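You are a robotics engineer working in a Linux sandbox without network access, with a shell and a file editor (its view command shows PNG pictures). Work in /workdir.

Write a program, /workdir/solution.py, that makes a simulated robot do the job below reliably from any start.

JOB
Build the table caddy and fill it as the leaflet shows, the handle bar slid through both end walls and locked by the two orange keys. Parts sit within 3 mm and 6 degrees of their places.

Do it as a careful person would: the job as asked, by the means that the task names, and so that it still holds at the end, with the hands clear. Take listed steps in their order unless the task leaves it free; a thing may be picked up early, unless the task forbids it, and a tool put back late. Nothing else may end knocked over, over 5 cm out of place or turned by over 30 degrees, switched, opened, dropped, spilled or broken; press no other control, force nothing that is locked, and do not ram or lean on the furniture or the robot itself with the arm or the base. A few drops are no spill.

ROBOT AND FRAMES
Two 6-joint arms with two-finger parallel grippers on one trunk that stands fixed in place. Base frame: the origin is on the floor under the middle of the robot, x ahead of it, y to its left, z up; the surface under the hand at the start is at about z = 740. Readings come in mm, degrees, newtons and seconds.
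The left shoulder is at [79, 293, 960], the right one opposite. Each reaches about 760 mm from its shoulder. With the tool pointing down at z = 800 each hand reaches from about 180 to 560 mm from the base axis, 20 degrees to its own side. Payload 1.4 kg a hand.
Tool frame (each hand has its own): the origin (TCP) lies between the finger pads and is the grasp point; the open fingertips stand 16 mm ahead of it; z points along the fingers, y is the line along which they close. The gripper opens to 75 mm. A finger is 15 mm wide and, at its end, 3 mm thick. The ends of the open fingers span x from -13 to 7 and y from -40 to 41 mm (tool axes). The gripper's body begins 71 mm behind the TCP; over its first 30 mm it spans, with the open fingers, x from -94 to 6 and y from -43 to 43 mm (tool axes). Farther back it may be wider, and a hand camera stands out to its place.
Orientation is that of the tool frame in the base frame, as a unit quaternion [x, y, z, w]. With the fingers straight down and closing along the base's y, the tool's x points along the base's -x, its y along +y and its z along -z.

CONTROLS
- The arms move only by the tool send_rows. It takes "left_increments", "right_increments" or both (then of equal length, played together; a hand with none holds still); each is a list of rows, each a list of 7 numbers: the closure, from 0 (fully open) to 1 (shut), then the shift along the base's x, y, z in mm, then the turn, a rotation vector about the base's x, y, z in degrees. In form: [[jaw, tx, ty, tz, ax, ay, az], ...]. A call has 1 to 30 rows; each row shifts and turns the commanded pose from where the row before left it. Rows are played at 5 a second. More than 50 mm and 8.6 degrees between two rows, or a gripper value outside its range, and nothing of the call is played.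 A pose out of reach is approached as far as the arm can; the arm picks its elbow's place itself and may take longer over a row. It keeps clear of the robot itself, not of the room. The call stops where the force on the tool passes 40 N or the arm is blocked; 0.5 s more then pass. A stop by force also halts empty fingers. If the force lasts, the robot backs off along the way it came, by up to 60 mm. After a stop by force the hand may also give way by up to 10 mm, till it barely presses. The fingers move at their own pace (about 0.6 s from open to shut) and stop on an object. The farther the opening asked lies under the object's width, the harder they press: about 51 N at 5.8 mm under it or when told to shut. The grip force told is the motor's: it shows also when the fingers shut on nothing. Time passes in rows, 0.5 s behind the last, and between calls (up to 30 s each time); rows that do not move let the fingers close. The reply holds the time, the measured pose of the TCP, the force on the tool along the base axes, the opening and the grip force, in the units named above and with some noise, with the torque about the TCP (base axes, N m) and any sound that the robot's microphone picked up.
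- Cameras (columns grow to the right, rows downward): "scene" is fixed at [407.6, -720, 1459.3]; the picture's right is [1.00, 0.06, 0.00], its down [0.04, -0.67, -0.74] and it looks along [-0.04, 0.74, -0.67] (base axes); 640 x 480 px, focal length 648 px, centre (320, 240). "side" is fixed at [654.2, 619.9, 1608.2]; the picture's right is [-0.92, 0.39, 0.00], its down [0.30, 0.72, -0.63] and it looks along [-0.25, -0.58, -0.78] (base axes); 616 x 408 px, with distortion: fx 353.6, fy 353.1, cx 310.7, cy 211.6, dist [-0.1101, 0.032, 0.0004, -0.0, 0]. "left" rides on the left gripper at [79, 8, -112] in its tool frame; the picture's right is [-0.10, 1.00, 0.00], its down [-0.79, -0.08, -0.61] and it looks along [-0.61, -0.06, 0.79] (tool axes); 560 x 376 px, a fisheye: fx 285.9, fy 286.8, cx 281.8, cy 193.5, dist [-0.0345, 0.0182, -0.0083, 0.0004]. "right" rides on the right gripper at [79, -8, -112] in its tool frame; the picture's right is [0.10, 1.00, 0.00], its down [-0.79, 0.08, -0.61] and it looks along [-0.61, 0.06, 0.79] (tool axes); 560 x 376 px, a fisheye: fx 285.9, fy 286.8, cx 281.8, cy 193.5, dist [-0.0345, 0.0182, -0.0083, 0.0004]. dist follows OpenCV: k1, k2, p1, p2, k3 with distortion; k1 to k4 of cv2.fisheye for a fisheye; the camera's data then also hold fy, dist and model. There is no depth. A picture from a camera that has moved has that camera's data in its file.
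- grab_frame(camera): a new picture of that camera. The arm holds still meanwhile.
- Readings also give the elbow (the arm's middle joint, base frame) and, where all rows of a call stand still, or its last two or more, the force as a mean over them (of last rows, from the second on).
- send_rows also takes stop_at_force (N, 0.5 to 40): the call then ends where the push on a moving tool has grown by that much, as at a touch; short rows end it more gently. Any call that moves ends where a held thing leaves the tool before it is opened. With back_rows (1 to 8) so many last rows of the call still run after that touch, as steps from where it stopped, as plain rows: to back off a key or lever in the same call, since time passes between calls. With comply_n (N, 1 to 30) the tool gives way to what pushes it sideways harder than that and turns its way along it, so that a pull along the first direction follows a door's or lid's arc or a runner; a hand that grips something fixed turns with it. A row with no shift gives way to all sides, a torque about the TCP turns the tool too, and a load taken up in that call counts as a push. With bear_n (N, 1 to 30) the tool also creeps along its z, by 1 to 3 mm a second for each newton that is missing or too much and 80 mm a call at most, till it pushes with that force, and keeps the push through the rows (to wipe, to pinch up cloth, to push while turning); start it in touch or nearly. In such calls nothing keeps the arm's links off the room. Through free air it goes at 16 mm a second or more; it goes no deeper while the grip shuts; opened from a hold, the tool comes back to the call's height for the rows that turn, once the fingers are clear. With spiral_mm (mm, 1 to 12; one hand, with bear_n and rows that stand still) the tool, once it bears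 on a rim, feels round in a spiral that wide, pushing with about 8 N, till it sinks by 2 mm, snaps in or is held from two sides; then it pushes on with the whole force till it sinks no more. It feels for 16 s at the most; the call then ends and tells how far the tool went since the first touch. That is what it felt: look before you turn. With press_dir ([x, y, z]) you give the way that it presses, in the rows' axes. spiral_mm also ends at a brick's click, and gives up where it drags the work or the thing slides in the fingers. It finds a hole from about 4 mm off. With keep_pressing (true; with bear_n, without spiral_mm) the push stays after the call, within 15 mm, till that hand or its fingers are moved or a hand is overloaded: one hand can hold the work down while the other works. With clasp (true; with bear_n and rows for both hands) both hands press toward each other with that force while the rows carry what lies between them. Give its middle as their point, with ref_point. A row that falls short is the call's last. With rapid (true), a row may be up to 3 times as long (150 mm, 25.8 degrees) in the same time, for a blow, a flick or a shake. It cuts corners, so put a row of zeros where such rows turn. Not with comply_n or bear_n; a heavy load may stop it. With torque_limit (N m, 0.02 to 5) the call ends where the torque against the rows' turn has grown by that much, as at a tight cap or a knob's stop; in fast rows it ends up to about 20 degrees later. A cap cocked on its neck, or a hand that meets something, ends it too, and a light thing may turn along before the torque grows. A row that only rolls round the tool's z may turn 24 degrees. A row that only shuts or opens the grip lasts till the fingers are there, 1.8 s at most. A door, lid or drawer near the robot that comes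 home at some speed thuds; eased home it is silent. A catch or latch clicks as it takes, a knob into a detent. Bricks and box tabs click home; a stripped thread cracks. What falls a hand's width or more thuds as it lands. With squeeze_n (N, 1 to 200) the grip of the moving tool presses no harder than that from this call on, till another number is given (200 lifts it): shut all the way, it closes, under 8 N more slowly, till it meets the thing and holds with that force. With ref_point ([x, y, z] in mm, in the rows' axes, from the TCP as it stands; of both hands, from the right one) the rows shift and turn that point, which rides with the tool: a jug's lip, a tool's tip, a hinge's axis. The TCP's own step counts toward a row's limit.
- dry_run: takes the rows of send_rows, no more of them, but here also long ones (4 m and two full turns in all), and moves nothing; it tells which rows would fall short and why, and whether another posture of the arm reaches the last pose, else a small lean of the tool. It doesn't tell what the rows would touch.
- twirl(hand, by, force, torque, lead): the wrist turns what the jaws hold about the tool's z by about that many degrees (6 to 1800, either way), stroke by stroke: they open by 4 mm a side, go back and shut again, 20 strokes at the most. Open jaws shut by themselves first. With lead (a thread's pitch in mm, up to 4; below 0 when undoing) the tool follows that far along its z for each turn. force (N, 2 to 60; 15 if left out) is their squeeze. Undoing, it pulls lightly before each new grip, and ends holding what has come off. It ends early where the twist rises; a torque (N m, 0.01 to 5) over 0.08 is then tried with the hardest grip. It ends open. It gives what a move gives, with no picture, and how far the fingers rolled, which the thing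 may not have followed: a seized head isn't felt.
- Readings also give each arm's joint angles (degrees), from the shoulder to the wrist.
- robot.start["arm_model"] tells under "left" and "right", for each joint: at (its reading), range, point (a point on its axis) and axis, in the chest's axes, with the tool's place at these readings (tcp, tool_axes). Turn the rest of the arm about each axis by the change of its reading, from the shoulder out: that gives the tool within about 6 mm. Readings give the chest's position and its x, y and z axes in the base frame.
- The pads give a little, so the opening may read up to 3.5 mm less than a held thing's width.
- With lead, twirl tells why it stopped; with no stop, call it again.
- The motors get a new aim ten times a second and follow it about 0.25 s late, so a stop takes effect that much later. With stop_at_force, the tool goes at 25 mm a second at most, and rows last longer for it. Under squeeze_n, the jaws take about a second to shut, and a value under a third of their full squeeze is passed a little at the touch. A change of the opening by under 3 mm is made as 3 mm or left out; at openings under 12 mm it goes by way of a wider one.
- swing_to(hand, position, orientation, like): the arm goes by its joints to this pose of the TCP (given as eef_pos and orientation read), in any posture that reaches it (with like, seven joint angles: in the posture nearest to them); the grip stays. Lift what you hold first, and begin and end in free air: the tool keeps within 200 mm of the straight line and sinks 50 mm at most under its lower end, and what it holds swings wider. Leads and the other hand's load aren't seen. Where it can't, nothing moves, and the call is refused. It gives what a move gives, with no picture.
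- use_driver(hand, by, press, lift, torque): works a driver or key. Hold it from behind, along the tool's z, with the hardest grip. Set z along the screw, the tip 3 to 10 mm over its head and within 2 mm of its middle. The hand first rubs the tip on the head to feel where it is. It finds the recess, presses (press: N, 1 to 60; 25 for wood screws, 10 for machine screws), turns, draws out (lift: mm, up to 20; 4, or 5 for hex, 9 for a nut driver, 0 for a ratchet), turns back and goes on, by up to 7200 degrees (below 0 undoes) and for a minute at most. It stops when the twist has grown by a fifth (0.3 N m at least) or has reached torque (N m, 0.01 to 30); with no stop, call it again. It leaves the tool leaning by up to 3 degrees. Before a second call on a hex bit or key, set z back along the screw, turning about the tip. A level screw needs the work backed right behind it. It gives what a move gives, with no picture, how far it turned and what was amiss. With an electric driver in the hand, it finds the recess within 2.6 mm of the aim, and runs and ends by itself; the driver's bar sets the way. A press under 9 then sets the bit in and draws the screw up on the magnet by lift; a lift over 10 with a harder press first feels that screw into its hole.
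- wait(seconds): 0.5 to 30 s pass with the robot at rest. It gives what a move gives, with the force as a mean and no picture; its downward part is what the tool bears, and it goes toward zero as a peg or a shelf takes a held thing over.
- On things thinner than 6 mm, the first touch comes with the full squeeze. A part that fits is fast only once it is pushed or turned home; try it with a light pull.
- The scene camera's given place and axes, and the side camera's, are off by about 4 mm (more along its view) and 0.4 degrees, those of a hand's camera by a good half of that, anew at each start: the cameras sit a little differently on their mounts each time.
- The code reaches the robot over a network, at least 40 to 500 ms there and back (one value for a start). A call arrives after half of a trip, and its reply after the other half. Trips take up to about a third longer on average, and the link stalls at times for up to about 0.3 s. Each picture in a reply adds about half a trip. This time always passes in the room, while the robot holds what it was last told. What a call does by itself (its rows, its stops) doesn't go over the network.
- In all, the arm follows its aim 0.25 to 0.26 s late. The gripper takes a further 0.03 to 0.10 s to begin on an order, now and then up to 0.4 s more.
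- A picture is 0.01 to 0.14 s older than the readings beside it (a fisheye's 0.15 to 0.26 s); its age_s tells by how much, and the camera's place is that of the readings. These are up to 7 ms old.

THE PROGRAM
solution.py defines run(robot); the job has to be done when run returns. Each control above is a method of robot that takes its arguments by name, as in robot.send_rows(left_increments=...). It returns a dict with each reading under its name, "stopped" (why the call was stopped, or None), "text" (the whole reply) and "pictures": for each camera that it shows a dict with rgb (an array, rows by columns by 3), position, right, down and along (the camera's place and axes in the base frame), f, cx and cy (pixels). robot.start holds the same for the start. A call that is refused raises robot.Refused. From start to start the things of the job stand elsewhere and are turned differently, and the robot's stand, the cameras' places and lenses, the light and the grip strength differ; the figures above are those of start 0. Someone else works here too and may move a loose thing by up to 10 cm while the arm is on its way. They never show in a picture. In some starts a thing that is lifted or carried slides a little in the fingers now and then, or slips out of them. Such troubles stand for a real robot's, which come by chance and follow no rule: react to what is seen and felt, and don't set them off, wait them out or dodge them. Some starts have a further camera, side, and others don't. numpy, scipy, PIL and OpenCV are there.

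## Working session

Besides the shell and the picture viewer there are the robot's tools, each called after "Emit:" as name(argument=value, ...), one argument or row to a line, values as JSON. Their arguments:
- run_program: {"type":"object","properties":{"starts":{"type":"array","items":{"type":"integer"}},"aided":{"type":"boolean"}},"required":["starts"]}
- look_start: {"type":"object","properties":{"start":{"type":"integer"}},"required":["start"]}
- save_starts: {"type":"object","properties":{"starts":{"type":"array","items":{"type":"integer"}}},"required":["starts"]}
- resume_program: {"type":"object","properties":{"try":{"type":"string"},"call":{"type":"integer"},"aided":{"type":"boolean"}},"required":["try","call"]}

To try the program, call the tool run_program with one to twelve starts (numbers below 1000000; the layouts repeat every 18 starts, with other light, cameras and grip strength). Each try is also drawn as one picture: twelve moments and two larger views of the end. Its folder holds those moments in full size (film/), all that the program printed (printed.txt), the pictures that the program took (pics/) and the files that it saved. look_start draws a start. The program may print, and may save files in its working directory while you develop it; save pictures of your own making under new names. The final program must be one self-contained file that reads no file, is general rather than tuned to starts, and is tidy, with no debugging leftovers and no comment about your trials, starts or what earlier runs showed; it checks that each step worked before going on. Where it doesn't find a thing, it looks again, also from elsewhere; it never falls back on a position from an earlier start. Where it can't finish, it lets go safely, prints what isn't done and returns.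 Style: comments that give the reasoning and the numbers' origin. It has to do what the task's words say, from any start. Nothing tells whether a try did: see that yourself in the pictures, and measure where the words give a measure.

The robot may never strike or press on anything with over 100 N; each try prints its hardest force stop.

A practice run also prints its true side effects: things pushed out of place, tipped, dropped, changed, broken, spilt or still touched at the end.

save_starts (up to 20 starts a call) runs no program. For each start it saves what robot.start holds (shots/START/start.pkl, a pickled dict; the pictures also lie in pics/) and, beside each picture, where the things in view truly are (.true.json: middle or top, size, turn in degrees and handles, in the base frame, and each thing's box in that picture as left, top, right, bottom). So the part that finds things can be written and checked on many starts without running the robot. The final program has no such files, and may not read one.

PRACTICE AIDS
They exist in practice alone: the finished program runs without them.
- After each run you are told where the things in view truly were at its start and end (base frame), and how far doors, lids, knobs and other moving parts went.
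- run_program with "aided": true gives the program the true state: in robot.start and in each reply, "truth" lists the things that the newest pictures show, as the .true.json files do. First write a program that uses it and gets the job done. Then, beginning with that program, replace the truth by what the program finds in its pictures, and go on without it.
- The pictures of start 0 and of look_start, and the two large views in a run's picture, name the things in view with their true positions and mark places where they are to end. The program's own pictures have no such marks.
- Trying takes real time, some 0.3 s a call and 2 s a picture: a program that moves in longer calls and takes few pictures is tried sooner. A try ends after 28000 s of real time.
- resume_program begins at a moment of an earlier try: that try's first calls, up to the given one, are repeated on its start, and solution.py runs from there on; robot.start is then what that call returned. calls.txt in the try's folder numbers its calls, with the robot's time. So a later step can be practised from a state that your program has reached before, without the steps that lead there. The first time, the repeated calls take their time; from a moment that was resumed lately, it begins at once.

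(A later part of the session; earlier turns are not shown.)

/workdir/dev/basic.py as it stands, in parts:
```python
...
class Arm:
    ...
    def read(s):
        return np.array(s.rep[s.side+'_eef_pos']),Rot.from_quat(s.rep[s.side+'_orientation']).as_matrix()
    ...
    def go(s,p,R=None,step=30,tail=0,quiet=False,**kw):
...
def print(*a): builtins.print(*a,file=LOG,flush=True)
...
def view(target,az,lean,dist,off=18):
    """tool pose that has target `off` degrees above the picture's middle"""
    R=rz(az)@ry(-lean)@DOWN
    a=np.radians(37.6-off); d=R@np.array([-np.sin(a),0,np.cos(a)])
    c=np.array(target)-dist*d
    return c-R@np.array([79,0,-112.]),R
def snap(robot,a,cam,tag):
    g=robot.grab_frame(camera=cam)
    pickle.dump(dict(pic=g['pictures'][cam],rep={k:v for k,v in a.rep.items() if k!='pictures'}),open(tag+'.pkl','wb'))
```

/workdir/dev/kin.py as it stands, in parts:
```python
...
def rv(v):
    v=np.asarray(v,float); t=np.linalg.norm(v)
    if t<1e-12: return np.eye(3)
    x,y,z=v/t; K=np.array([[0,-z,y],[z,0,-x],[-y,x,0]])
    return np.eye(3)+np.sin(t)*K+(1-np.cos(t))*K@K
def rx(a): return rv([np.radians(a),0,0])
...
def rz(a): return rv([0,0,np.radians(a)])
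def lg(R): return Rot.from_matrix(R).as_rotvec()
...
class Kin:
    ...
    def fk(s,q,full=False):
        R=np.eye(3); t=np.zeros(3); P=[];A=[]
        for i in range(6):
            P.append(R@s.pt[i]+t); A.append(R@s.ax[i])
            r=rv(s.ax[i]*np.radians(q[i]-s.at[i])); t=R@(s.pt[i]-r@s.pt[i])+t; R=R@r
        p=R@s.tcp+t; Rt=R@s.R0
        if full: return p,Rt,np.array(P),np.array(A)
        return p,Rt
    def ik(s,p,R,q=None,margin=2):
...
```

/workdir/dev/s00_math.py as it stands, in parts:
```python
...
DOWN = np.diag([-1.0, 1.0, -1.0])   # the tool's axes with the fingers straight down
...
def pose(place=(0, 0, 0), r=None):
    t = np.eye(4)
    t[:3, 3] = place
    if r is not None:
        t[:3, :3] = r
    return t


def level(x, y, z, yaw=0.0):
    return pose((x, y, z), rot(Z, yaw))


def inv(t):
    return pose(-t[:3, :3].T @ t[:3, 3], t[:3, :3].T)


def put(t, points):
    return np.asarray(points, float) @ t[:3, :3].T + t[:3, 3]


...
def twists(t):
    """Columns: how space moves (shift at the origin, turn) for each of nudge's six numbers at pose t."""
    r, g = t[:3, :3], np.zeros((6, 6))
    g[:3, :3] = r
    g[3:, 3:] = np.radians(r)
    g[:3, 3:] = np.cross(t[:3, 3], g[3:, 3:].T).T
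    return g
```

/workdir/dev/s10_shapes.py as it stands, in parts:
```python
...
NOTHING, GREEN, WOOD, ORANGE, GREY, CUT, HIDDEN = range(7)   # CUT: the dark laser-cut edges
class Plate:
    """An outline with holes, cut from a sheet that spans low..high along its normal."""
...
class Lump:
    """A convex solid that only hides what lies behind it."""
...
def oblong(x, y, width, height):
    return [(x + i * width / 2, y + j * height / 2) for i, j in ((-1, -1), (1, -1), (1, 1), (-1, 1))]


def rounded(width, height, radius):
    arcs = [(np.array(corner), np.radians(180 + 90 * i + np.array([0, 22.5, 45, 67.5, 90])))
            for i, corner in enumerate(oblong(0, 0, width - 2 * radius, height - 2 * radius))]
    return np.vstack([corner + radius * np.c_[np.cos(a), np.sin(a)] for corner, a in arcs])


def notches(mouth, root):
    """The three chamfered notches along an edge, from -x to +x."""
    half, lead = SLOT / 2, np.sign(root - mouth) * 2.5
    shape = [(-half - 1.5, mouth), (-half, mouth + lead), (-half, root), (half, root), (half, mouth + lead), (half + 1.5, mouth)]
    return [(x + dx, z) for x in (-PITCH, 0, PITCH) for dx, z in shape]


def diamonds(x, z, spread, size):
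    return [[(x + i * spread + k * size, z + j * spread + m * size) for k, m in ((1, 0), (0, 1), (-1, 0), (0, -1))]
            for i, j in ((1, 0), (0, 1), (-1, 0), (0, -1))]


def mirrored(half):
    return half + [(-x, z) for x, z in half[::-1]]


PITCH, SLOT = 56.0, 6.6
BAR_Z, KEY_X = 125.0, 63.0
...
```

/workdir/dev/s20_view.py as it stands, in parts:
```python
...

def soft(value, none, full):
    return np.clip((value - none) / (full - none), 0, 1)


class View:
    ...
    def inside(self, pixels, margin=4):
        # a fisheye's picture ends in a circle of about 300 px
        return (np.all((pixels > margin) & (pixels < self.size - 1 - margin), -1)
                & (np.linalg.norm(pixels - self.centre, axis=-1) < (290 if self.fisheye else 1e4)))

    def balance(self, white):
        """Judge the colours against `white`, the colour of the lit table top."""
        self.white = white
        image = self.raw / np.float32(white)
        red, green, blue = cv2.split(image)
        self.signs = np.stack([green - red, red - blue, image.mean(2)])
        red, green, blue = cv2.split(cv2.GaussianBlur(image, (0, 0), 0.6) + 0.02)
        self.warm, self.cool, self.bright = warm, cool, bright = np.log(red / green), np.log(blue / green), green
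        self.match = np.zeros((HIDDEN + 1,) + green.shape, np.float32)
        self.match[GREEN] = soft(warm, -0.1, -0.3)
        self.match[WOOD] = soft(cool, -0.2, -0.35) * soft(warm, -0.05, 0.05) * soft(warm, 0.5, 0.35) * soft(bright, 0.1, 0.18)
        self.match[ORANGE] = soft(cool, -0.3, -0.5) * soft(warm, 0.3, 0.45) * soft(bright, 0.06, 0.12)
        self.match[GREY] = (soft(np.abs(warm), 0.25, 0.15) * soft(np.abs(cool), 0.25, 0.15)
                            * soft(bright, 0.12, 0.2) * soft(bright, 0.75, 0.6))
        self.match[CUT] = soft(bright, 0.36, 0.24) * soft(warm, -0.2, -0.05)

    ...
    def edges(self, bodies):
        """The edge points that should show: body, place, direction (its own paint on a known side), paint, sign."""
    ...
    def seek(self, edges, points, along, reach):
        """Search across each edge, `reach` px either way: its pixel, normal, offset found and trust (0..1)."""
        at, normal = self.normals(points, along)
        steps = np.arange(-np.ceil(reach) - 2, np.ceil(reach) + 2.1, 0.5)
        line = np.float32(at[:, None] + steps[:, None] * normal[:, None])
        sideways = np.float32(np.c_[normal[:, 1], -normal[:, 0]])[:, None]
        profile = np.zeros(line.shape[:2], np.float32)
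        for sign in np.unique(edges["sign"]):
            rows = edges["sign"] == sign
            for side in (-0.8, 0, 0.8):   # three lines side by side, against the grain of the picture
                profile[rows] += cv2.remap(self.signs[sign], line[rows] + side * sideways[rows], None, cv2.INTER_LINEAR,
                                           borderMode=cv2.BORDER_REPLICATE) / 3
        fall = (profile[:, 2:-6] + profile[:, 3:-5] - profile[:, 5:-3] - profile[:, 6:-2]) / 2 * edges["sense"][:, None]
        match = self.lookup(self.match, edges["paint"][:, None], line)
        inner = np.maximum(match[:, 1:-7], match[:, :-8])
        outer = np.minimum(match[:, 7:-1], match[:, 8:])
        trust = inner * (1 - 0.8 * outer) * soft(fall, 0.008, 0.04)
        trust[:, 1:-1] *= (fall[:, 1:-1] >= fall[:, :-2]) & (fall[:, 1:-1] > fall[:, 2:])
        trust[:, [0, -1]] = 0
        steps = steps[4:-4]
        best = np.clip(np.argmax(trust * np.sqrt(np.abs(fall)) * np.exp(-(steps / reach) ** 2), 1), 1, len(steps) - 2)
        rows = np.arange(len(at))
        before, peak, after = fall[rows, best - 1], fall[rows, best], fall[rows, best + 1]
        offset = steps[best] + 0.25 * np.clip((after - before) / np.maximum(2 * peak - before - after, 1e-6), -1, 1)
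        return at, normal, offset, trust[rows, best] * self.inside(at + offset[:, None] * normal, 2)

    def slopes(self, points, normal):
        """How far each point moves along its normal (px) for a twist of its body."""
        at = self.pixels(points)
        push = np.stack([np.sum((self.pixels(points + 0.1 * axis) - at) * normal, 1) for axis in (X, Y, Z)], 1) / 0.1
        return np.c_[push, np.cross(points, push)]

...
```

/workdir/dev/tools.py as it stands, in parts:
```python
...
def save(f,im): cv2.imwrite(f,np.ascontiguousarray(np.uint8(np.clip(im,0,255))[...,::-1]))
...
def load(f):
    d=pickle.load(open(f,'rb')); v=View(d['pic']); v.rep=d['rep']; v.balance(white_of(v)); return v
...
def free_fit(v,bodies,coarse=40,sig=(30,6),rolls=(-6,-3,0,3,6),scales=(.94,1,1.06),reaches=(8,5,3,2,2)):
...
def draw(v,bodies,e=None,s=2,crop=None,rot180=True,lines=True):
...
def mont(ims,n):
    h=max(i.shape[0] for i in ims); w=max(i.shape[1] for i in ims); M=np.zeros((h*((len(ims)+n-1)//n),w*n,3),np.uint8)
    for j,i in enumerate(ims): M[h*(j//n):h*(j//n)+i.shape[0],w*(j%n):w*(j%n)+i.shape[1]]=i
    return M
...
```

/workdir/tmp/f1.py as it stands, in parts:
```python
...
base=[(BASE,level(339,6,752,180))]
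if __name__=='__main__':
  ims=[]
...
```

View /workdir/tmp/a.png

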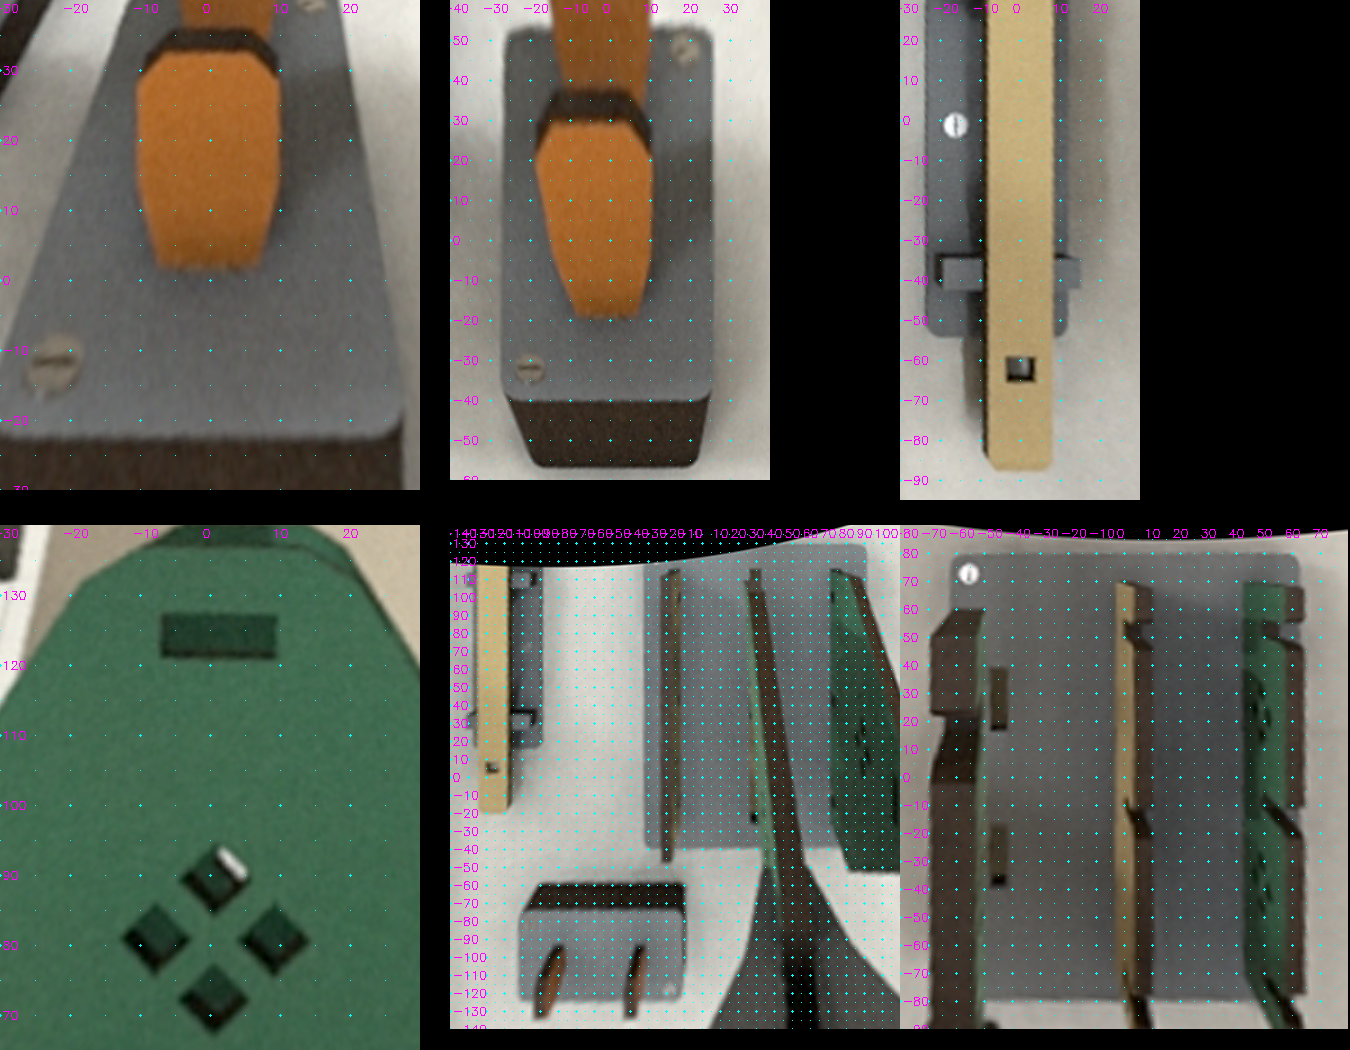

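```bash
cd /workdir; cat > tmp/geo.py <<'E'
import sys,time,json; sys.path.insert(0,'dev')
from tools import *
import s10_shapes as S
P0=dict(pitch=56,slot=6.6,nd=24,nde=24,tabx=28,tabw=20,dx=28,dz=24,dsp=7,dsz=4,ez=54,ex1=18,ez1=132.5,ex2=11,barz=125,bsw=16.6,bsh=6.6,edz=82,edsp=8.3,edsz=4.8,
 keyx=63,hx=6.6,hy=7.2,k0=7,k1=12,k2=26,k3=6,kh=30,stem=7,bsl=20.6,bsw2=6.6,bsx=28,bsy=56,lw=160,lh=124,rw=170,rh=124,kw=50,kl=90,kz=764,rz=758,ew=746,barc=758,grow=0.0)
def build(p):
    def nt(m,r):
        h=p['slot']/2; l=np.sign(r-m)*2.5
        return [(x+dx,z) for x in (-p['pitch'],0,p['pitch']) for dx,z in [(-h-1.5,m),(-h,m+l),(-h,r),(h,r),(h,m+l),(h+1.5,m)]]
    w=p['tabw']/2
    T=[(-70,0)]+[(x+dx,z) for x in (-p['tabx'],p['tabx']) for dx,z in ((-w,0),(-w,-7),(-w+1,-9),(w-1,-9),(w,-7),(w,0))]+[(70,0),(70,48)]+nt(48,48-p['nd'])[::-1]+[(-70,48)]
    d={}
    d['side']=Plate([T]+diamonds(-p['dx'],p['dz'],p['dsp'],p['dsz'])+diamonds(p['dx'],p['dz'],p['dsp'],p['dsz']),-3,3,GREEN,True,-.01)
    d['div']=Plate([T],-3,3,WOOD,True)
    d['cross']=Plate([[(-70,0)]+nt(0,p['nde'])+[(70,0),(70,48),(-70,48)]],-3,3,WOOD,True)
    d['end']=Plate([nt(0,p['nde'])+mirrored([(70,0),(70,p['ez']),(p['ex1'],p['ez1']),(p['ex2'],138)]),oblong(0,p['barz'],p['bsw'],p['bsh'])]+diamonds(0,p['edz'],p['edsp'],p['edsz']),-3,3,GREEN,True)
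    d['bar']=Plate([mirrored([(87,-8),(89,-6),(89,6),(87,8)]),oblong(-p['keyx'],0,p['hx'],p['hy']),oblong(p['keyx'],0,p['hx'],p['hy'])],-3,3,WOOD)
    s=p['stem']/2; b=p['kh']-47
    d['key']=Plate([mirrored([(s-1,b),(s,b+2),(s,0),(p['k0'],0),(10,p['k1']),(10,p['k2']),(p['k3'],p['kh'])])],-3,3,ORANGE,True,-.01,step=2)
    d['base']=Plate([rounded(150,150,8)]+[oblong(x,y,p['bsl'],p['bsw2']) for x in (-p['bsx'],p['bsx']) for y in (-p['bsy'],0,p['bsy'])],-12,0,WOOD)
    d['lr']=Plate([rounded(p['lw'],p['lh'],6)],-18,0,GREY,step=5); d['rr']=Plate([rounded(p['rw'],p['rh'],6)],740-p['rz'],0,GREY,step=5); d['kb']=Plate([rounded(p['kw'],p['kl'],6)],740-p['kz'],0,GREY)
    B=dict(s1=(d['side'],level(425,200,758,-90)),dv=(d['div'],level(470,200,758,-90)),s2=(d['side'],level(515,200,758,-90)),lr=(d['lr'],level(470,200,758,-90)),
      cr=(d['cross'],level(425,-205,p['ew'],-90)),e1=(d['end'],level(470,-205,p['ew'],-90)),e2=(d['end'],level(515,-205,p['ew'],-90)),rr=(d['rr'],level(470,-205,p['rz'],-90)),
      bar=(d['bar'],level(325,-180,p['barc'],-90)),k1=(d['key'],level(363,-345,p['kz'],-90)),k2=(d['key'],level(407,-345,p['kz'],-90)),kb=(d['kb'],level(385,-345,p['kz'],-90)),base=(d['base'],level(339,6,752,180)))
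    B['hs']=(d['side'],level(330,30,950+8-48,-45)); B['hd']=(d['div'],B['hs'][1]); B['hsb']=(d['side'],level(330,30,950-6-48,-45))
    B['he']=(d['end'],level(330,-30,950+10-138,45)); B['hc']=(d['cross'],level(330,-30,950-4-48,45)@pose((-35,0,0))); B['hk']=(d['key'],level(330,-30,950-4-30,45))
    return B
Lf='s1 dv s2 lr'; Rt='cr e1 e2 rr bar k1 k2 kb'
VIEWS=[('6/srack0',Lf),('6/srack1',Lf),('6/bot0',Lf),('6/erack0',Rt),('6/erack1',Rt),('6/key0',Rt),('6/key1',Rt),('6/bar0',Rt),('6/bar1',Rt),('6/bar2',Rt),('6/bar3',Rt),('6/cbase0','base'),('6/cbase1','base'),('5/base0','base'),('5/base1','base'),('5/base2','base'),('5/base3','base'),('5/side_pre',Lf),('5/end_pre',Rt),
 ('5/side0','hs'),('5/side1','hs'),('5/side2','hs'),('5/tab0','hd'),('5/tab1','hd'),('5/end0','he'),('5/end1','he'),('5/end2','he'),('6/sideb0','hsb'),('6/sideb1','hsb'),('6/sideb2','hsb'),('6/cross0','hc'),('6/cross1','hc'),('6/keyh0','hk'),('6/keyh1','hk')]
def corner(sh,side,pt):
    return None
if __name__=='__main__':
    p=dict(P0); B=build(p); V=[]
    for n,bs in VIEWS:
        v=load('runs/00%s_start4/%s.pkl'%tuple(n.split('/'))); v.bs=bs.split(); v.name=n
        held=bs[0]=='h'
        e=free_fit(v,[B[b] for b in v.bs],coarse=70 if held else 40,rolls=range(-12,13,3) if held else (-6,-3,0,3,6),sig=(30,10)); q=np.mean((e['w']>.3)&(abs(e['r'])<.7)); print(n,round(q,2),end='; ')
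        if q>.35: V.append(v)
    keys=list(p)
    for it,reach in enumerate([4,3,2,2]):
        B=build(p); Bs=[build({**p,k:p[k]+1e-2}) for k in keys]
        H=np.eye(len(keys))*0.05; g=np.zeros(len(keys))
        for v in V:
            e=free_fit(v,[B[b] for b in v.bs],coarse=0,reaches=(reach,))
            Jc=-v.slopes(e['point'],e['n'])@twists(v.pose); push=v.slopes(e['point'],e['n'])[:,:3]; Jp=np.zeros((len(Jc),len(keys)))
            for bi,b in enumerate(v.bs):
                m=(e['body']==bi)&(e['side']>=0); sh,pl=B[b]; F=pl@sh.axes; loc=put(inv(F),e['point'][m]); si=e['side'][m]
                share=np.sum((loc[:,:2]-sh.start[si])*sh.side[si],1)/np.sum(sh.side[si]**2,1); top=abs(loc[:,2]-sh.high)<.01
                for j in range(len(keys)):
                    s2,p2=Bs[j][b]; q=put(p2@s2.axes,np.c_[s2.start[si]+share[:,None]*s2.side[si],np.where(top,s2.high,s2.low)])
                    Jp[m,j]=np.sum((q-e['point'][m])*push[m],1)/1e-2
            Jp[:,-1]=np.isin(e['paint'],(GREEN,WOOD,ORANGE))
            r=e['r']-p['grow']*Jp[:,-1]
            w=e['w']/(1+(r/(.3*reach))**2)*(e['side']>=0)/.25
            Hc=Jc.T@(Jc*w[:,None])+1e-3*np.eye(6); Hcp=Jc.T@(Jp*w[:,None]); K=np.linalg.solve(Hc,Hcp)
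            H+=Jp.T@(Jp*w[:,None])-Hcp.T@K; g+=Jp.T@(w*r)-K.T@(Jc.T@(w*r))
        d=np.linalg.solve(H,g); sd=np.sqrt(np.diag(np.linalg.inv(H)))
        for k,x in zip(keys,d): p[k]+=1.2*x
    print(); print(' '.join(f'{k}={p[k]:.2f}({s:.2f})' for k,s in zip(keys,sd)))
    pickle.dump((p,{v.name:v.pose for v in V}),open('tmp/geo.pkl','wb'))
E
time python3 tmp/geo.py
```

```text
6/srack0 0.71; 6/srack1 0.7; 6/bot0 0.62; 6/erack0 0.48; 6/erack1 0.58; 6/key0 0.54; 6/key1 0.73; 6/bar0 0.64; 6/bar1 0.63; 6/bar2 0.68; 6/bar3 0.7; 6/cbase0 0.6; 6/cbase1 0.63; 5/base0 0.62; 5/base1 0.58; 5/base2 0.61; 5/base3 0.7; 5/side_pre 0.58; 5/end_pre 0.6; 5/side0 0.67; 5/side1 0.55; 5/side2 0.67; 5/tab0 0.77; 5/tab1 0.8; 5/end0 0.57; 5/end1 0.62; 5/end2 0.53; 6/sideb0 0.69; 6/sideb1 0.62; 6/sideb2 0.77; 6/cross0 0.77; 6/cross1 0.85; 6/keyh0 0.69; 6/keyh1 0.75; 
pitch=56.19(0.02) slot=6.67(0.04) nd=24.60(0.05) nde=24.12(0.07) tabx=28.23(0.06) tabw=19.91(0.11) dx=28.13(0.03) dz=24.03(0.03) dsp=7.08(0.03) dsz=4.81(0.03) ez=55.42(0.09) ex1=19.75(0.25) ez1=133.04(0.37) ex2=11.96(0.33) barz=125.52(0.14) bsw=17.44(0.41) bsh=7.54(0.27) edz=82.17(0.10) edsp=8.47(0.06) edsz=6.10(0.06) keyx=63.07(0.07) hx=6.42(0.12) hy=7.21(0.12) k0=6.94(0.09) k1=12.24(0.34) k2=25.72(0.24) k3=5.86(0.23) kh=29.99(0.06) stem=6.93(0.17) bsl=19.73(0.08) bsw2=5.52(0.05) bsx=28.02(0.04) bsy=56.12(0.03) lw=160.49(0.13) lh=125.60(0.11) rw=170.33(0.10) rh=125.24(0.10) kw=49.95(0.06) kl=90.33(0.09) kz=763.37(0.06) rz=757.38(0.05) ew=745.86(0.06) barc=757.01(0.08) grow=0.20(0.01)
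real	0m25.387s
user	0m24.886s
sys	0m2.148s
```

```bash
cd /workdir; python3 - <<'E'
import re
s=open('dev/s20_view.py').read()
s=s.replace("""        red, green, blue = cv2.split(image)
        self.signs = np.stack([green - red, red - blue, image.mean(2)])
""","""        red, green, blue = cv2.split(image ** GAMMA)   # a lens blurs light, so edges are sought in linear light
        self.signs = np.stack([green - red, red - blue, (red + green + blue) / 3])
""").replace("def soft(","import os\nGAMMA = float(os.environ.get('GAMMA',2.2))\n\n\ndef soft(",1).replace("soft(fall, 0.008, 0.04)","soft(fall, 0.04**GAMMA*2, 0.1**GAMMA*1.2)")
open('dev/s20_view.py','w').write(s)
E
sed -i 's/dsp=7,dsz=4,ez=54,ex1=18,ez1=132.5,ex2=11/dsp=7,dsz=4.6,ez=55.5,ex1=19.7,ez1=133,ex2=12/; s/edsp=8.3,edsz=4.8/edsp=8.5,edsz=5.6/; s/bsw=16.6,bsh=6.6/bsw=17,bsh=7/;s/lh=124/lh=126/;s/rh=124/rh=126/' tmp/geo.py
(GAMMA=1.6 OMP_NUM_THREADS=1 python3 tmp/geo.py | tail -1) & sleep 3; GAMMA=2.2 OMP_NUM_THREADS=1 python3 tmp/geo.py | tail -2; wait
python3 - <<'E'
import sys; sys.path.insert(0,'dev')
from tools import *
v=load('runs/006_start4/cbase0.pkl'); im=v.raw[::-1,::-1]
print(im[290,222:252].astype(int).T)
v=load('runs/006_start4/erack0.pkl'); im=v.raw[::-1,::-1]
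print(im[300,338:356].astype(int).T)
E
```

```text
pitch=55.95(0.02) slot=6.37(0.04) nd=24.36(0.06) nde=24.37(0.07) tabx=27.97(0.07) tabw=19.94(0.13) dx=27.95(0.03) dz=24.01(0.03) dsp=7.00(0.03) dsz=4.31(0.03) ez=56.10(0.10) ex1=20.08(0.24) ez1=132.97(0.34) ex2=12.17(0.33) barz=125.65(0.18) bsw=17.00(0.44) bsh=7.35(0.34) edz=81.80(0.11) edsp=8.52(0.07) edsz=5.13(0.07) keyx=62.86(0.06) hx=6.80(0.11) hy=7.75(0.11) k0=7.00(0.10) k1=12.25(0.38) k2=26.10(0.25) k3=5.93(0.27) kh=30.05(0.06) stem=7.00(0.32) bsl=20.56(0.08) bsw2=6.32(0.05) bsx=28.03(0.04) bsy=56.04(0.03) lw=160.10(0.13) lh=124.49(0.12) rw=169.99(0.11) rh=124.98(0.11) kw=49.99(0.06) kl=89.84(0.09) kz=763.91(0.06) rz=757.93(0.06) ew=746.08(0.06) barc=758.12(0.08) grow=0.09(0.01)
6/srack0 0.57; 6/srack1 0.55; 6/bot0 0.62; 6/erack0 0.57; 6/erack1 0.64; 6/key0 0.55; 6/key1 0.8; 6/bar0 0.67; 6/bar1 0.64; 6/bar2 0.71; 6/bar3 0.7; 6/cbase0 0.68; 6/cbase1 0.78; 5/base0 0.75; 5/base1 0.71; 5/base2 0.71; 5/base3 0.85; 5/side_pre 0.59; 5/end_pre 0.65; 5/side0 0.43; 5/side1 0.31; 5/side2 0.52; 5/tab0 0.45; 5/tab1 0.32; 5/end0 0.51; 5/end1 0.48; 5/end2 0.51; 6/sideb0 0.55; 6/sideb1 0.57; 6/sideb2 0.63; 6/cross0 0.55; 6/cross1 0.42; 6/keyh0 0.46; 6/keyh1 0.21; 
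pitch=55.85(0.03) slot=6.31(0.04) nd=24.22(0.07) nde=24.38(0.07) tabx=27.63(0.08) tabw=19.91(0.16) dx=27.79(0.03) dz=24.04(0.04) dsp=6.97(0.03) dsz=4.20(0.04) ez=56.32(0.11) ex1=20.17(0.25) ez1=133.09(0.36) ex2=12.29(0.36) barz=125.62(0.21) bsw=16.70(0.42) bsh=7.67(0.41) edz=81.62(0.12) edsp=8.54(0.08) edsz=4.88(0.09) keyx=62.73(0.07) hx=6.86(0.11) hy=7.80(0.11) k0=7.03(0.11) k1=11.99(0.41) k2=26.13(0.28) k3=6.13(0.29) kh=30.04(0.06) stem=8.03(0.26) bsl=20.73(0.08) bsw2=6.47(0.05) bsx=28.00(0.04) bsy=55.97(0.03) lw=159.90(0.13) lh=124.02(0.12) rw=169.85(0.12) rh=124.90(0.11) kw=50.01(0.06) kl=89.74(0.09) kz=764.28(0.06) rz=758.28(0.06) ew=746.28(0.07) barc=758.60(0.08) grow=-0.02(0.02)
[[162 164 165 168 166 167 160 117  52  14  32  40  45  47  49  46  45  47
   49  45  69 134 166 163 161 161 165 165 166 164]
 [133 133 135 139 138 139 134  96  39   8  26  33  39  40  43  40  39  40
   41  36  55 115 141 139 135 134 139 138 138 137]
 [ 82  84  85  89  86  89  90  63  17   0  16  21  23  24  27  25  25  25
   24  18  29  75  93  85  80  80  86  84  83  83]]
[[ 88 160 208 214 212 209 207 207 208 211 210 209 207 210 214 216 215 217]
 [ 95 162 207 210 207 204 204 205 204 207 207 205 203 206 209 212 211 214]
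 [ 80 148 195 197 195 191 191 192 193 196 194 193 192 195 198 200 199 203]]
```

```bash
cd /workdir; python3 - <<'E'
s=open('dev/s20_view.py').read()
s=s.replace("""        red, green, blue = cv2.split(image ** GAMMA)   # a lens blurs light, so edges are sought in linear light
""","""        self.light = image ** GAMMA
        red, green, blue = cv2.split(image)
""").replace("soft(fall, 0.04**GAMMA*2, 0.1**GAMMA*1.2)","soft(fall, 0.008, 0.04)")
s=s.replace("""        return at, normal, offset, trust[rows, best] * self.inside(at + offset[:, None] * normal, 2)
""","""        offset += self._halfway(at + offset[:, None] * normal, normal, edges["sign"] < 2)
        return at, normal, offset, trust[rows, best] * self.inside(at + offset[:, None] * normal, 2)

    def _halfway(self, at, normal, coloured):
        \"\"\"Where the light is half the inner colour: a lens blurs linear light, which makes bright things look larger.\"\"\"
        line = np.float32(at[:, None] + np.arange(-2.5, 2.6, 0.5)[:, None] * normal[:, None])
        sideways = np.float32(np.c_[normal[:, 1], -normal[:, 0]])[:, None]
        light = sum(cv2.remap(self.light, line + side * sideways, None, cv2.INTER_LINEAR, borderMode=cv2.BORDER_REPLICATE)
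                    for side in (-0.8, 0, 0.8))
        inner, outer = light[:, :2].mean(1), light[:, -2:].mean(1)
        share = np.sum(inner * outer, 1) / (np.sum(outer ** 2, 1) + 0.1 * np.sum(inner ** 2, 1) + 1e-9)
        key = inner - np.where(coloured, share, 1)[:, None] * outer
        part = np.sum((light[:, 2:-2] - outer[:, None]) * key[:, None], 2) / (np.sum((inner - outer) * key, 1)[:, None] + 1e-9)
        return np.clip((np.clip(part, 0, 1).sum(1) - 3.5) * 0.5, -0.8, 0.8)
""")
open('dev/s20_view.py','w').write(s)
E
(GAMMA=1.8 OMP_NUM_THREADS=1 python3 tmp/geo.py | tail -1) & sleep 3; GAMMA=2.2 OMP_NUM_THREADS=1 python3 tmp/geo.py | tail -2; wait
cat > tmp/g1.py <<'E'
import sys; sys.path.insert(0,'dev')
from tools import *
def hand(w):
    out=[]
    for s in (-1,1):
        pts=[(7,0,16),(7,3,16),(-13,0,16),(-13,3,16),(7,0,-71),(7,24,-62),(7,24,-71),(-90,0,-71),(-90,0,-62),(-90,8,-71)]
        out.append(Lump([(x,s*(y+w/2),z) for x,y,z in pts]))
    out.append(Lump([(x,y,z) for x in (-94,6) for y in (-43,43) for z in (-71,-105)]))
    return out
ims=[]
for n,side in [('6/erack0','right'),('6/srack0','left'),('5/end_held','right'),('6/grip0','left')]:
    v=load('runs/00%s_start4/%s.pkl'%tuple(n.split('/'))); T=pose(v.rep[side+'_eef_pos'],Rotation.from_quat(v.rep[side+'_orientation']).as_matrix())
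    B=[(l,T) for l in hand(v.rep[side+'_gripper_width'])]
    ims.append(draw(v,B,dict(point=np.zeros((0,3))),2,(80,0,480,240)))
save('tmp/a.png',mont(ims,2))
E
python3 tmp/g1.py
```

```text
pitch=56.06(0.02) slot=6.43(0.03) nd=24.47(0.05) nde=24.20(0.07) tabx=28.08(0.06) tabw=20.11(0.11) dx=28.06(0.03) dz=23.96(0.03) dsp=7.09(0.02) dsz=4.44(0.03) ez=55.87(0.09) ex1=20.14(0.24) ez1=132.81(0.35) ex2=12.14(0.31) barz=125.36(0.13) bsw=16.86(0.39) bsh=6.91(0.25) edz=81.79(0.09) edsp=8.51(0.06) edsz=5.54(0.06) keyx=62.91(0.07) hx=6.63(0.11) hy=7.63(0.11) k0=6.94(0.09) k1=11.88(0.32) k2=25.93(0.23) k3=5.98(0.22) kh=30.05(0.06) stem=7.00(0.16) bsl=20.36(0.08) bsw2=6.08(0.05) bsx=28.00(0.04) bsy=56.01(0.03) lw=160.36(0.12) lh=124.92(0.11) rw=170.20(0.11) rh=124.97(0.11) kw=50.00(0.06) kl=89.98(0.09) kz=763.94(0.06) rz=757.94(0.05) ew=746.15(0.06) barc=757.96(0.08) grow=0.01(0.01)
6/srack0 0.78; 6/srack1 0.71; 6/bot0 0.71; 6/erack0 0.59; 6/erack1 0.86; 6/key0 0.65; 6/key1 0.89; 6/bar0 0.71; 6/bar1 0.68; 6/bar2 0.78; 6/bar3 0.79; 6/cbase0 0.74; 6/cbase1 0.81; 5/base0 0.78; 5/base1 0.7; 5/base2 0.75; 5/base3 0.89; 5/side_pre 0.62; 5/end_pre 0.68; 5/side0 0.69; 5/side1 0.68; 5/side2 0.67; 5/tab0 0.67; 5/tab1 0.77; 5/end0 0.69; 5/end1 0.78; 5/end2 0.73; 6/sideb0 0.78; 6/sideb1 0.82; 6/sideb2 0.8; 6/cross0 0.82; 6/cross1 0.79; 6/keyh0 0.69; 6/keyh1 0.7; 
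pitch=56.01(0.02) slot=6.35(0.03) nd=24.42(0.05) nde=24.23(0.07) tabx=28.05(0.06) tabw=20.24(0.11) dx=28.02(0.03) dz=23.97(0.03) dsp=7.06(0.02) dsz=4.36(0.03) ez=55.93(0.09) ex1=20.08(0.23) ez1=133.01(0.34) ex2=12.10(0.32) barz=125.26(0.13) bsw=16.61(0.41) bsh=6.72(0.25) edz=81.77(0.09) edsp=8.49(0.06) edsz=5.44(0.06) keyx=62.85(0.06) hx=6.65(0.11) hy=7.63(0.11) k0=6.94(0.09) k1=11.89(0.33) k2=26.01(0.23) k3=5.98(0.23) kh=30.03(0.06) stem=6.99(0.15) bsl=20.41(0.08) bsw2=6.15(0.05) bsx=27.98(0.04) bsy=55.99(0.03) lw=160.28(0.13) lh=124.75(0.11) rw=170.16(0.11) rh=124.91(0.11) kw=50.00(0.06) kl=89.88(0.09) kz=764.17(0.06) rz=758.15(0.05) ew=746.28(0.06) barc=758.27(0.08) grow=0.00(0.01)
```

View /workdir/tmp/a.png

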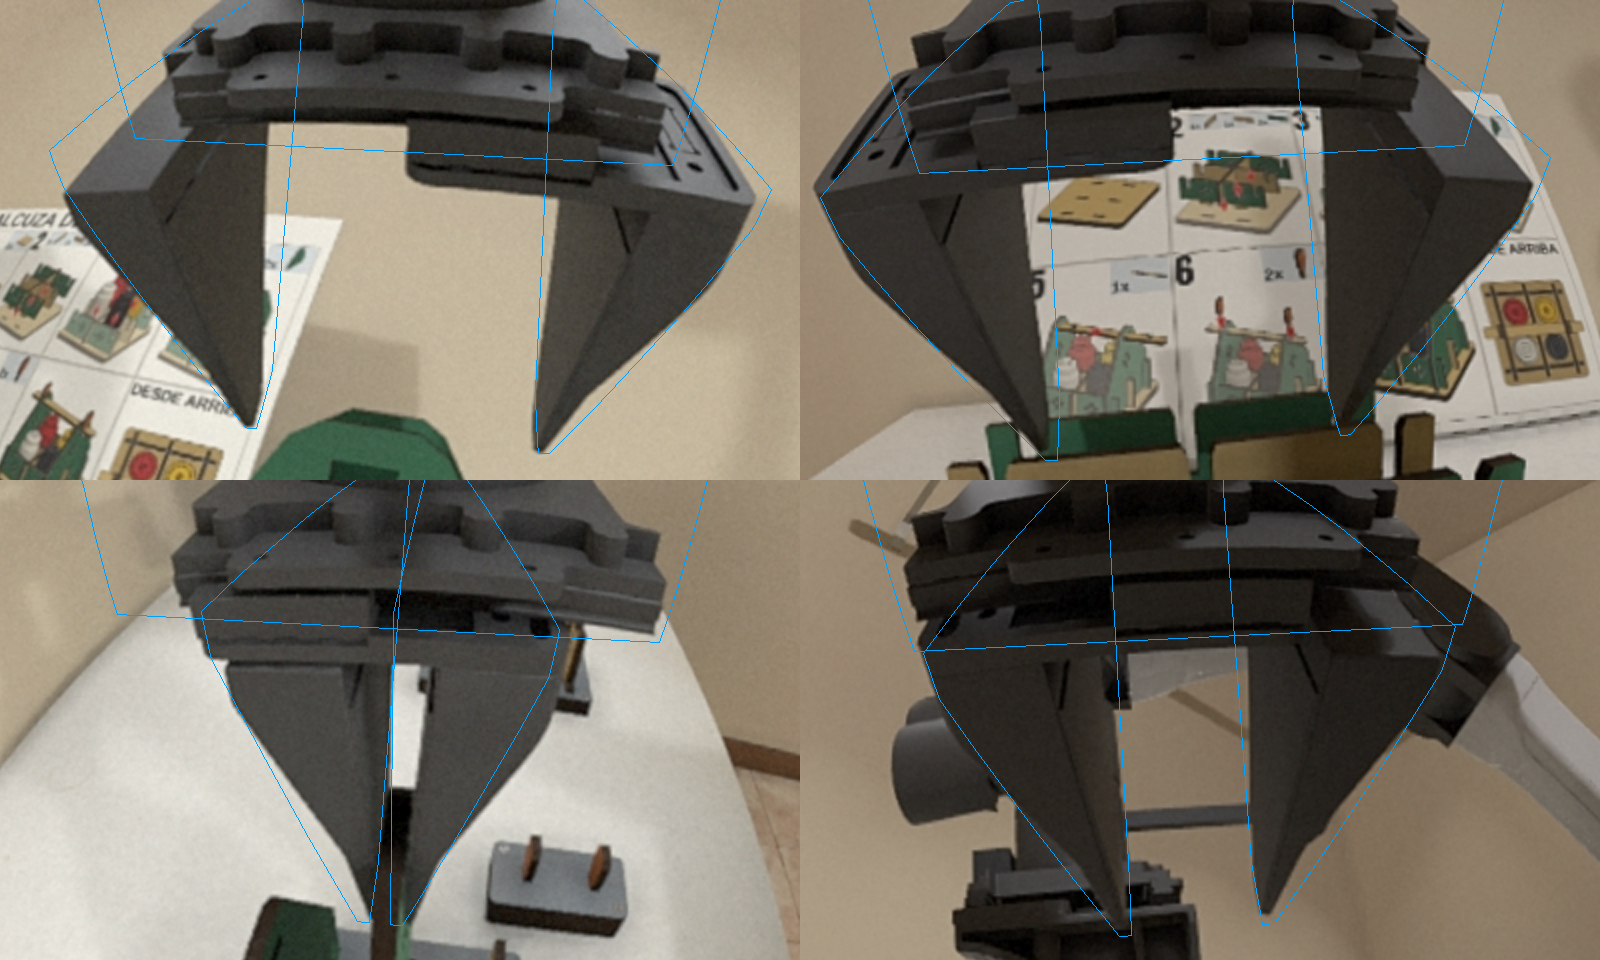

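```bash
cd /workdir; python3 - <<'E'
s=open('dev/s10_shapes.py').read()
s=s[:s.index('PITCH, SLOT =')]+'''# Sizes in mm, measured from close pictures of the parts. Walls have x along them, z up and their
# origin in the middle of the edge that stands on the base.
PITCH, SLOT = 56.0, 6.4       # between the walls; width of a notch for the 6 mm sheet
BAR_Z, KEY_X = 125.3, 62.8    # the bar's slot over the base; the keys' holes from the bar's middle
TABS = [(x + dx, z) for x in (-28, 28) for dx, z in ((-10, 0), (-10, -7), (-9, -9), (9, -9), (10, -7), (10, 0))]
TABBED = [(-70, 0)] + TABS + [(70, 0), (70, 48)] + notches(48, 23.7)[::-1] + [(-70, 48)]
SIDE_WALL = Plate([TABBED] + diamonds(-28, 24, 7, 4.3) + diamonds(28, 24, 7, 4.3), -3, 3, GREEN, True, -0.01)
DIVIDER = Plate([TABBED], -3, 3, WOOD, True)
CROSS = Plate([[(-70, 0)] + notches(0, 24.3) + [(70, 0), (70, 48), (-70, 48)]], -3, 3, WOOD, True)
END_WALL = Plate([notches(0, 24.3) + mirrored([(70, 0), (70, 56), (20, 133), (12, 138)]), oblong(0, BAR_Z, 16.6, 6.6)]
                 + diamonds(0, 82, 8.5, 5.3), -3, 3, GREEN, True)
BAR = Plate([mirrored([(86, -8), (89, -7), (89, 7), (86, 8)]), oblong(-KEY_X, 0, 6.6, 7.6), oblong(KEY_X, 0, 6.6, 7.6)],
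            -3, 3, WOOD)
KEY = Plate([mirrored([(2.5, -17), (3.5, -15), (3.5, 0), (7, 0), (10, 12), (10, 26), (6, 30)])], -3, 3, ORANGE, True, -0.01, 2)
BASE = Plate([rounded(150, 150, 8)] + [oblong(x, y, 20.4, 6.3) for x in (-28, 28) for y in (-PITCH, 0, PITCH)], -12, 0, WOOD)
LEFT_RACK = Plate([rounded(160, 125, 6)], -18, 0, GREY, step=5)
RIGHT_RACK = Plate([rounded(170, 125, 6)], -18, 0, GREY, step=5)
KEY_BLOCK = Plate([rounded(50, 90, 6)], -24, 0, GREY)

# The gripper in tool axes. Each finger is a wedge with a gusset toward -x; y counts from its pad.
FINGER = np.array([(8, -1, 17), (8, 4, 17), (-14, -1, 17), (-14, 4, 17), (8, 0, -71), (8, 25, -60), (8, 25, -71),
                   (-92, 0, -71), (-92, 0, -62), (-92, 9, -71)], float)
FINGERS = [Lump(FINGER * (1, side, 1)) for side in (1, -1)]
PALM = Lump([(x, y, z) for x in (-94, 8) for y in (-44, 44) for z in (-64, -105)])


def hand_bodies(tool, opening):
    return [(PALM, tool)] + [(finger, tool @ pose((0, side * opening / 2, 0))) for finger, side in zip(FINGERS, (1, -1))]
'''
open('dev/s10_shapes.py','w').write(s)
s=open('dev/s20_view.py').read()
s=s.replace("import os\nGAMMA = float(os.environ.get('GAMMA',2.2))\n\n\n","").replace("** GAMMA","** 2")
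open('dev/s20_view.py','w').write(s)
E
cat > solution.py <<'E'
import sys; sys.path.insert(0,'/workdir/dev')
from basic import *
def run(robot):
    tr={}
    for t in robot.start['truth']: tr[t['name']]=t
    print(tr)
    c=tr['tabbed divider']['centre']; dx,dy=c[0]-470,c[1]-250
    pickle.dump((dx,dy,{k:v for k,v in robot.start.items()}),open('meta.pkl','wb'))
    rng=np.random.default_rng(1)
    L=Arm(robot,'left'); R=Arm(robot,'right')
    L.go([220,400,960],DOWN); R.go([220,-400,960],DOWN)
    for A,sg,c in [(L,1,np.array([470+dx,250+dy,780])),(R,-1,np.array([430+dx,-180+dy,790]))]:
        n=0
        while n<22:
            p,Rr=view(c+rng.uniform(-40,40,3)*[1,1,0],rng.uniform(-120,120),rng.uniform(-10,45),rng.uniform(200,330),20)
            Rr=Rr@rx(rng.uniform(-15,15))@rz(rng.uniform(-15,15))
            q,e=A.k.ik(p,Rr,margin=6)
            if e>1 or p[2]<(880 if sg>0 else 925) or p[0]>540+dx or p[1]*sg<-50: continue
            ok=True
            for s in np.linspace(0,1,8):
                q2,e=A.k.ik(A.p+(p-A.p)*s,rv(lg(Rr@A.R.T)*s)@A.R,A.q() if s==0 else q2,margin=3); ok&=e<1
            if not ok: continue
            A.go(p,Rr,tail=3); snap(robot,A,A.side,f'{A.side}{n:02d}'); n+=1
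            if n==21:
                k=0
                for j in range(6):
                    for d in (3,-3):
                        q=q+np.eye(6)[j]*d; A.go(*A.k.fk(q),tail=3); snap(robot,A,A.side,f'{A.side}{n:02d}h{k:02d}'); k+=1
        A.go([220,400*sg,960],DOWN)
E
```

```text
(no output)
```

Emit:
run_program(
  starts=[4,5,0],
  aided=true,
)

```text
start 4: the program ran to its end; ended at 230 s after 140 calls; force stops 0; side effects: none; picture: runs/007_start4/film.png
truly, at the start (base frame, mm): caddy base middle [339.0, 6.0, 746.0], turned 180.0 degrees; side wall middle [425.0, 200.0, 778.0], turned -90.0 degrees; side wall middle [515.0, 200.0, 778.0], turned -90.0 degrees; tabbed divider middle [470.0, 200.0, 778.0], turned -90.0 degrees; cross divider middle [425.0, -205.0, 770.0], turned -90.0 degrees; end wall middle [470.0, -205.0, 815.0], turned -90.0 degrees; end wall middle [515.0, -205.0, 815.0], turned -90.0 degrees; handle bar middle [325.0, -180.0, 758.0], turned -90.0 degrees; orange key middle [363.0, -345.0, 770.0], turned -90.0 degrees; orange key middle [407.0, -345.0, 770.0], turned -90.0 degrees; salt shaker middle [255.0, 154.0, 780.0], turned 157.0 degrees; pepper shaker middle [354.0, 388.0, 780.0], turned 112.0 degrees; sauce bottle middle [256.0, 274.0, 791.0], turned 112.0 degrees; mustard bottle middle [429.0, 376.0, 791.0], turned -60.0 degrees; leaflet middle [723.0, 84.0, 873.0], turned -96.0 degrees
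truly, at the end (base frame, mm): caddy base middle [339.0, 6.0, 746.0], turned 180.0 degrees; side wall middle [425.0, 200.0, 778.0], turned -90.0 degrees; side wall middle [515.0, 200.0, 778.0], turned -90.0 degrees; tabbed divider middle [470.0, 200.0, 778.0], turned -90.0 degrees; cross divider middle [425.0, -205.0, 770.0], turned -90.0 degrees; end wall middle [470.0, -205.0, 815.0], turned -90.0 degrees; end wall middle [515.0, -205.0, 815.0], turned -90.0 degrees; handle bar middle [325.0, -180.0, 758.0], turned -90.0 degrees; orange key middle [363.0, -345.0, 770.0], turned -90.0 degrees; orange key middle [407.0, -345.0, 770.0], turned -90.0 degrees; salt shaker middle [255.0, 154.0, 780.0], turned 157.0 degrees; pepper shaker middle [354.0, 388.0, 780.0], turned 112.0 degrees; sauce bottle middle [256.0, 274.0, 791.0], turned 112.0 degrees; mustard bottle middle [429.0, 376.0, 791.0], turned -60.0 degrees; red letter v middle [365.0, -590.0, 783.0], turned -90.0 degrees; red letter i middle [425.0, -590.0, 783.0], turned -90.0 degrees

start 5: the program ran to its end; ended at 192 s after 140 calls; force stops 0; side effects: none; picture: runs/007_start5/film.png
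truly, at the start (base frame, mm): caddy base middle [488.0, 89.0, 746.0], turned 88.0 degrees; side wall middle [425.0, 300.0, 778.0], turned -90.0 degrees; side wall middle [515.0, 300.0, 778.0], turned -90.0 degrees; tabbed divider middle [470.0, 300.0, 778.0], turned -90.0 degrees; cross divider middle [425.0, -105.0, 770.0], turned -90.0 degrees; end wall middle [470.0, -105.0, 815.0], turned -90.0 degrees; end wall middle [515.0, -105.0, 815.0], turned -90.0 degrees; handle bar middle [325.0, -80.0, 758.0], turned -90.0 degrees; orange key middle [363.0, -245.0, 770.0], turned -90.0 degrees; orange key middle [407.0, -245.0, 770.0], turned -90.0 degrees; salt shaker middle [319.0, 196.0, 780.0], turned 36.0 degrees; pepper shaker middle [288.0, 388.0, 780.0], turned 34.0 degrees; sauce bottle middle [323.0, 79.0, 791.0], turned -144.0 degrees; mustard bottle middle [345.0, 312.0, 791.0], turned 62.0 degrees; red letter v middle [365.0, -490.0, 783.0], turned -90.0 degrees; red letter i middle [425.0, -490.0, 783.0], turned -90.0 degrees
truly, at the end (base frame, mm): caddy base middle [488.0, 89.0, 746.0], turned 88.0 degrees; side wall middle [425.0, 300.0, 778.0], turned -90.0 degrees; side wall middle [515.0, 300.0, 778.0], turned -90.0 degrees; tabbed divider middle [470.0, 300.0, 778.0], turned -90.0 degrees; cross divider middle [425.0, -105.0, 770.0], turned -90.0 degrees; end wall middle [470.0, -105.0, 815.0], turned -90.0 degrees; end wall middle [515.0, -105.0, 815.0], turned -90.0 degrees; handle bar middle [325.0, -80.0, 758.0], turned -90.0 degrees; orange key middle [363.0, -245.0, 770.0], turned -90.0 degrees; orange key middle [407.0, -245.0, 770.0], turned -90.0 degrees; salt shaker middle [319.0, 196.0, 780.0], turned 36.0 degrees; pepper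 shaker middle [288.0, 388.0, 780.0], turned 34.0 degrees; sauce bottle middle [323.0, 79.0, 791.0], turned -144.0 degrees; mustard bottle middle [345.0, 312.0, 791.0], turned 62.0 degrees; red letter v middle [365.0, -490.0, 783.0], turned -90.0 degrees; red letter s middle [365.0, -550.0, 783.0], turned -90.0 degrees

start 0: the program ran to its end; ended at 221 s after 140 calls; force stops 0; side effects: none; picture: runs/007_start0/film.png
truly, at the start (base frame, mm): caddy base middle [450.0, 62.0, 746.0], turned 137.0 degrees; side wall middle [425.0, 250.0, 778.0], turned -90.0 degrees; side wall middle [515.0, 250.0, 778.0], turned -90.0 degrees; tabbed divider middle [470.0, 250.0, 778.0], turned -90.0 degrees; cross divider middle [425.0, -155.0, 770.0], turned -90.0 degrees; end wall middle [470.0, -155.0, 815.0], turned -90.0 degrees; end wall middle [515.0, -155.0, 815.0], turned -90.0 degrees; handle bar middle [325.0, -130.0, 758.0], turned -90.0 degrees; orange key middle [363.0, -295.0, 770.0], turned -90.0 degrees; orange key middle [407.0, -295.0, 770.0], turned -90.0 degrees; salt shaker middle [285.0, 369.0, 780.0], turned -113.0 degrees; pepper shaker middle [573.0, 254.0, 780.0], turned -10.0 degrees; sauce bottle middle [284.0, 30.0, 791.0], turned 45.0 degrees; mustard bottle middle [562.0, 413.0, 791.0], turned -79.0 degrees; leaflet middle [717.0, -36.0, 873.0], turned -75.0 degrees
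truly, at the end (base frame, mm): caddy base middle [450.0, 62.0, 746.0], turned 137.0 degrees; side wall middle [425.0, 250.0, 778.0], turned -90.0 degrees; side wall middle [515.0, 250.0, 778.0], turned -90.0 degrees; tabbed divider middle [470.0, 250.0, 778.0], turned -90.0 degrees; cross divider middle [425.0, -155.0, 770.0], turned -90.0 degrees; end wall middle [470.0, -155.0, 815.0], turned -90.0 degrees; end wall middle [515.0, -155.0, 815.0], turned -90.0 degrees; handle bar middle [325.0, -130.0, 758.0], turned -90.0 degrees; orange key middle [363.0, -295.0, 770.0], turned -90.0 degrees; orange key middle [407.0, -295.0, 770.0], turned -90.0 degrees; salt shaker middle [285.0, 369.0, 780.0], turned -113.0 degrees; pepper shaker middle [573.0, 254.0, 780.0], turned -10.0 degrees; sauce bottle middle [284.0, 30.0, 791.0], turned 45.0 degrees; mustard bottle middle [562.0, 413.0, 791.0], turned -79.0 degrees; red letter v middle [365.0, -540.0, 783.0], turned -90.0 degrees; red letter s middle [365.0, -600.0, 783.0], turned -90.0 degrees
```

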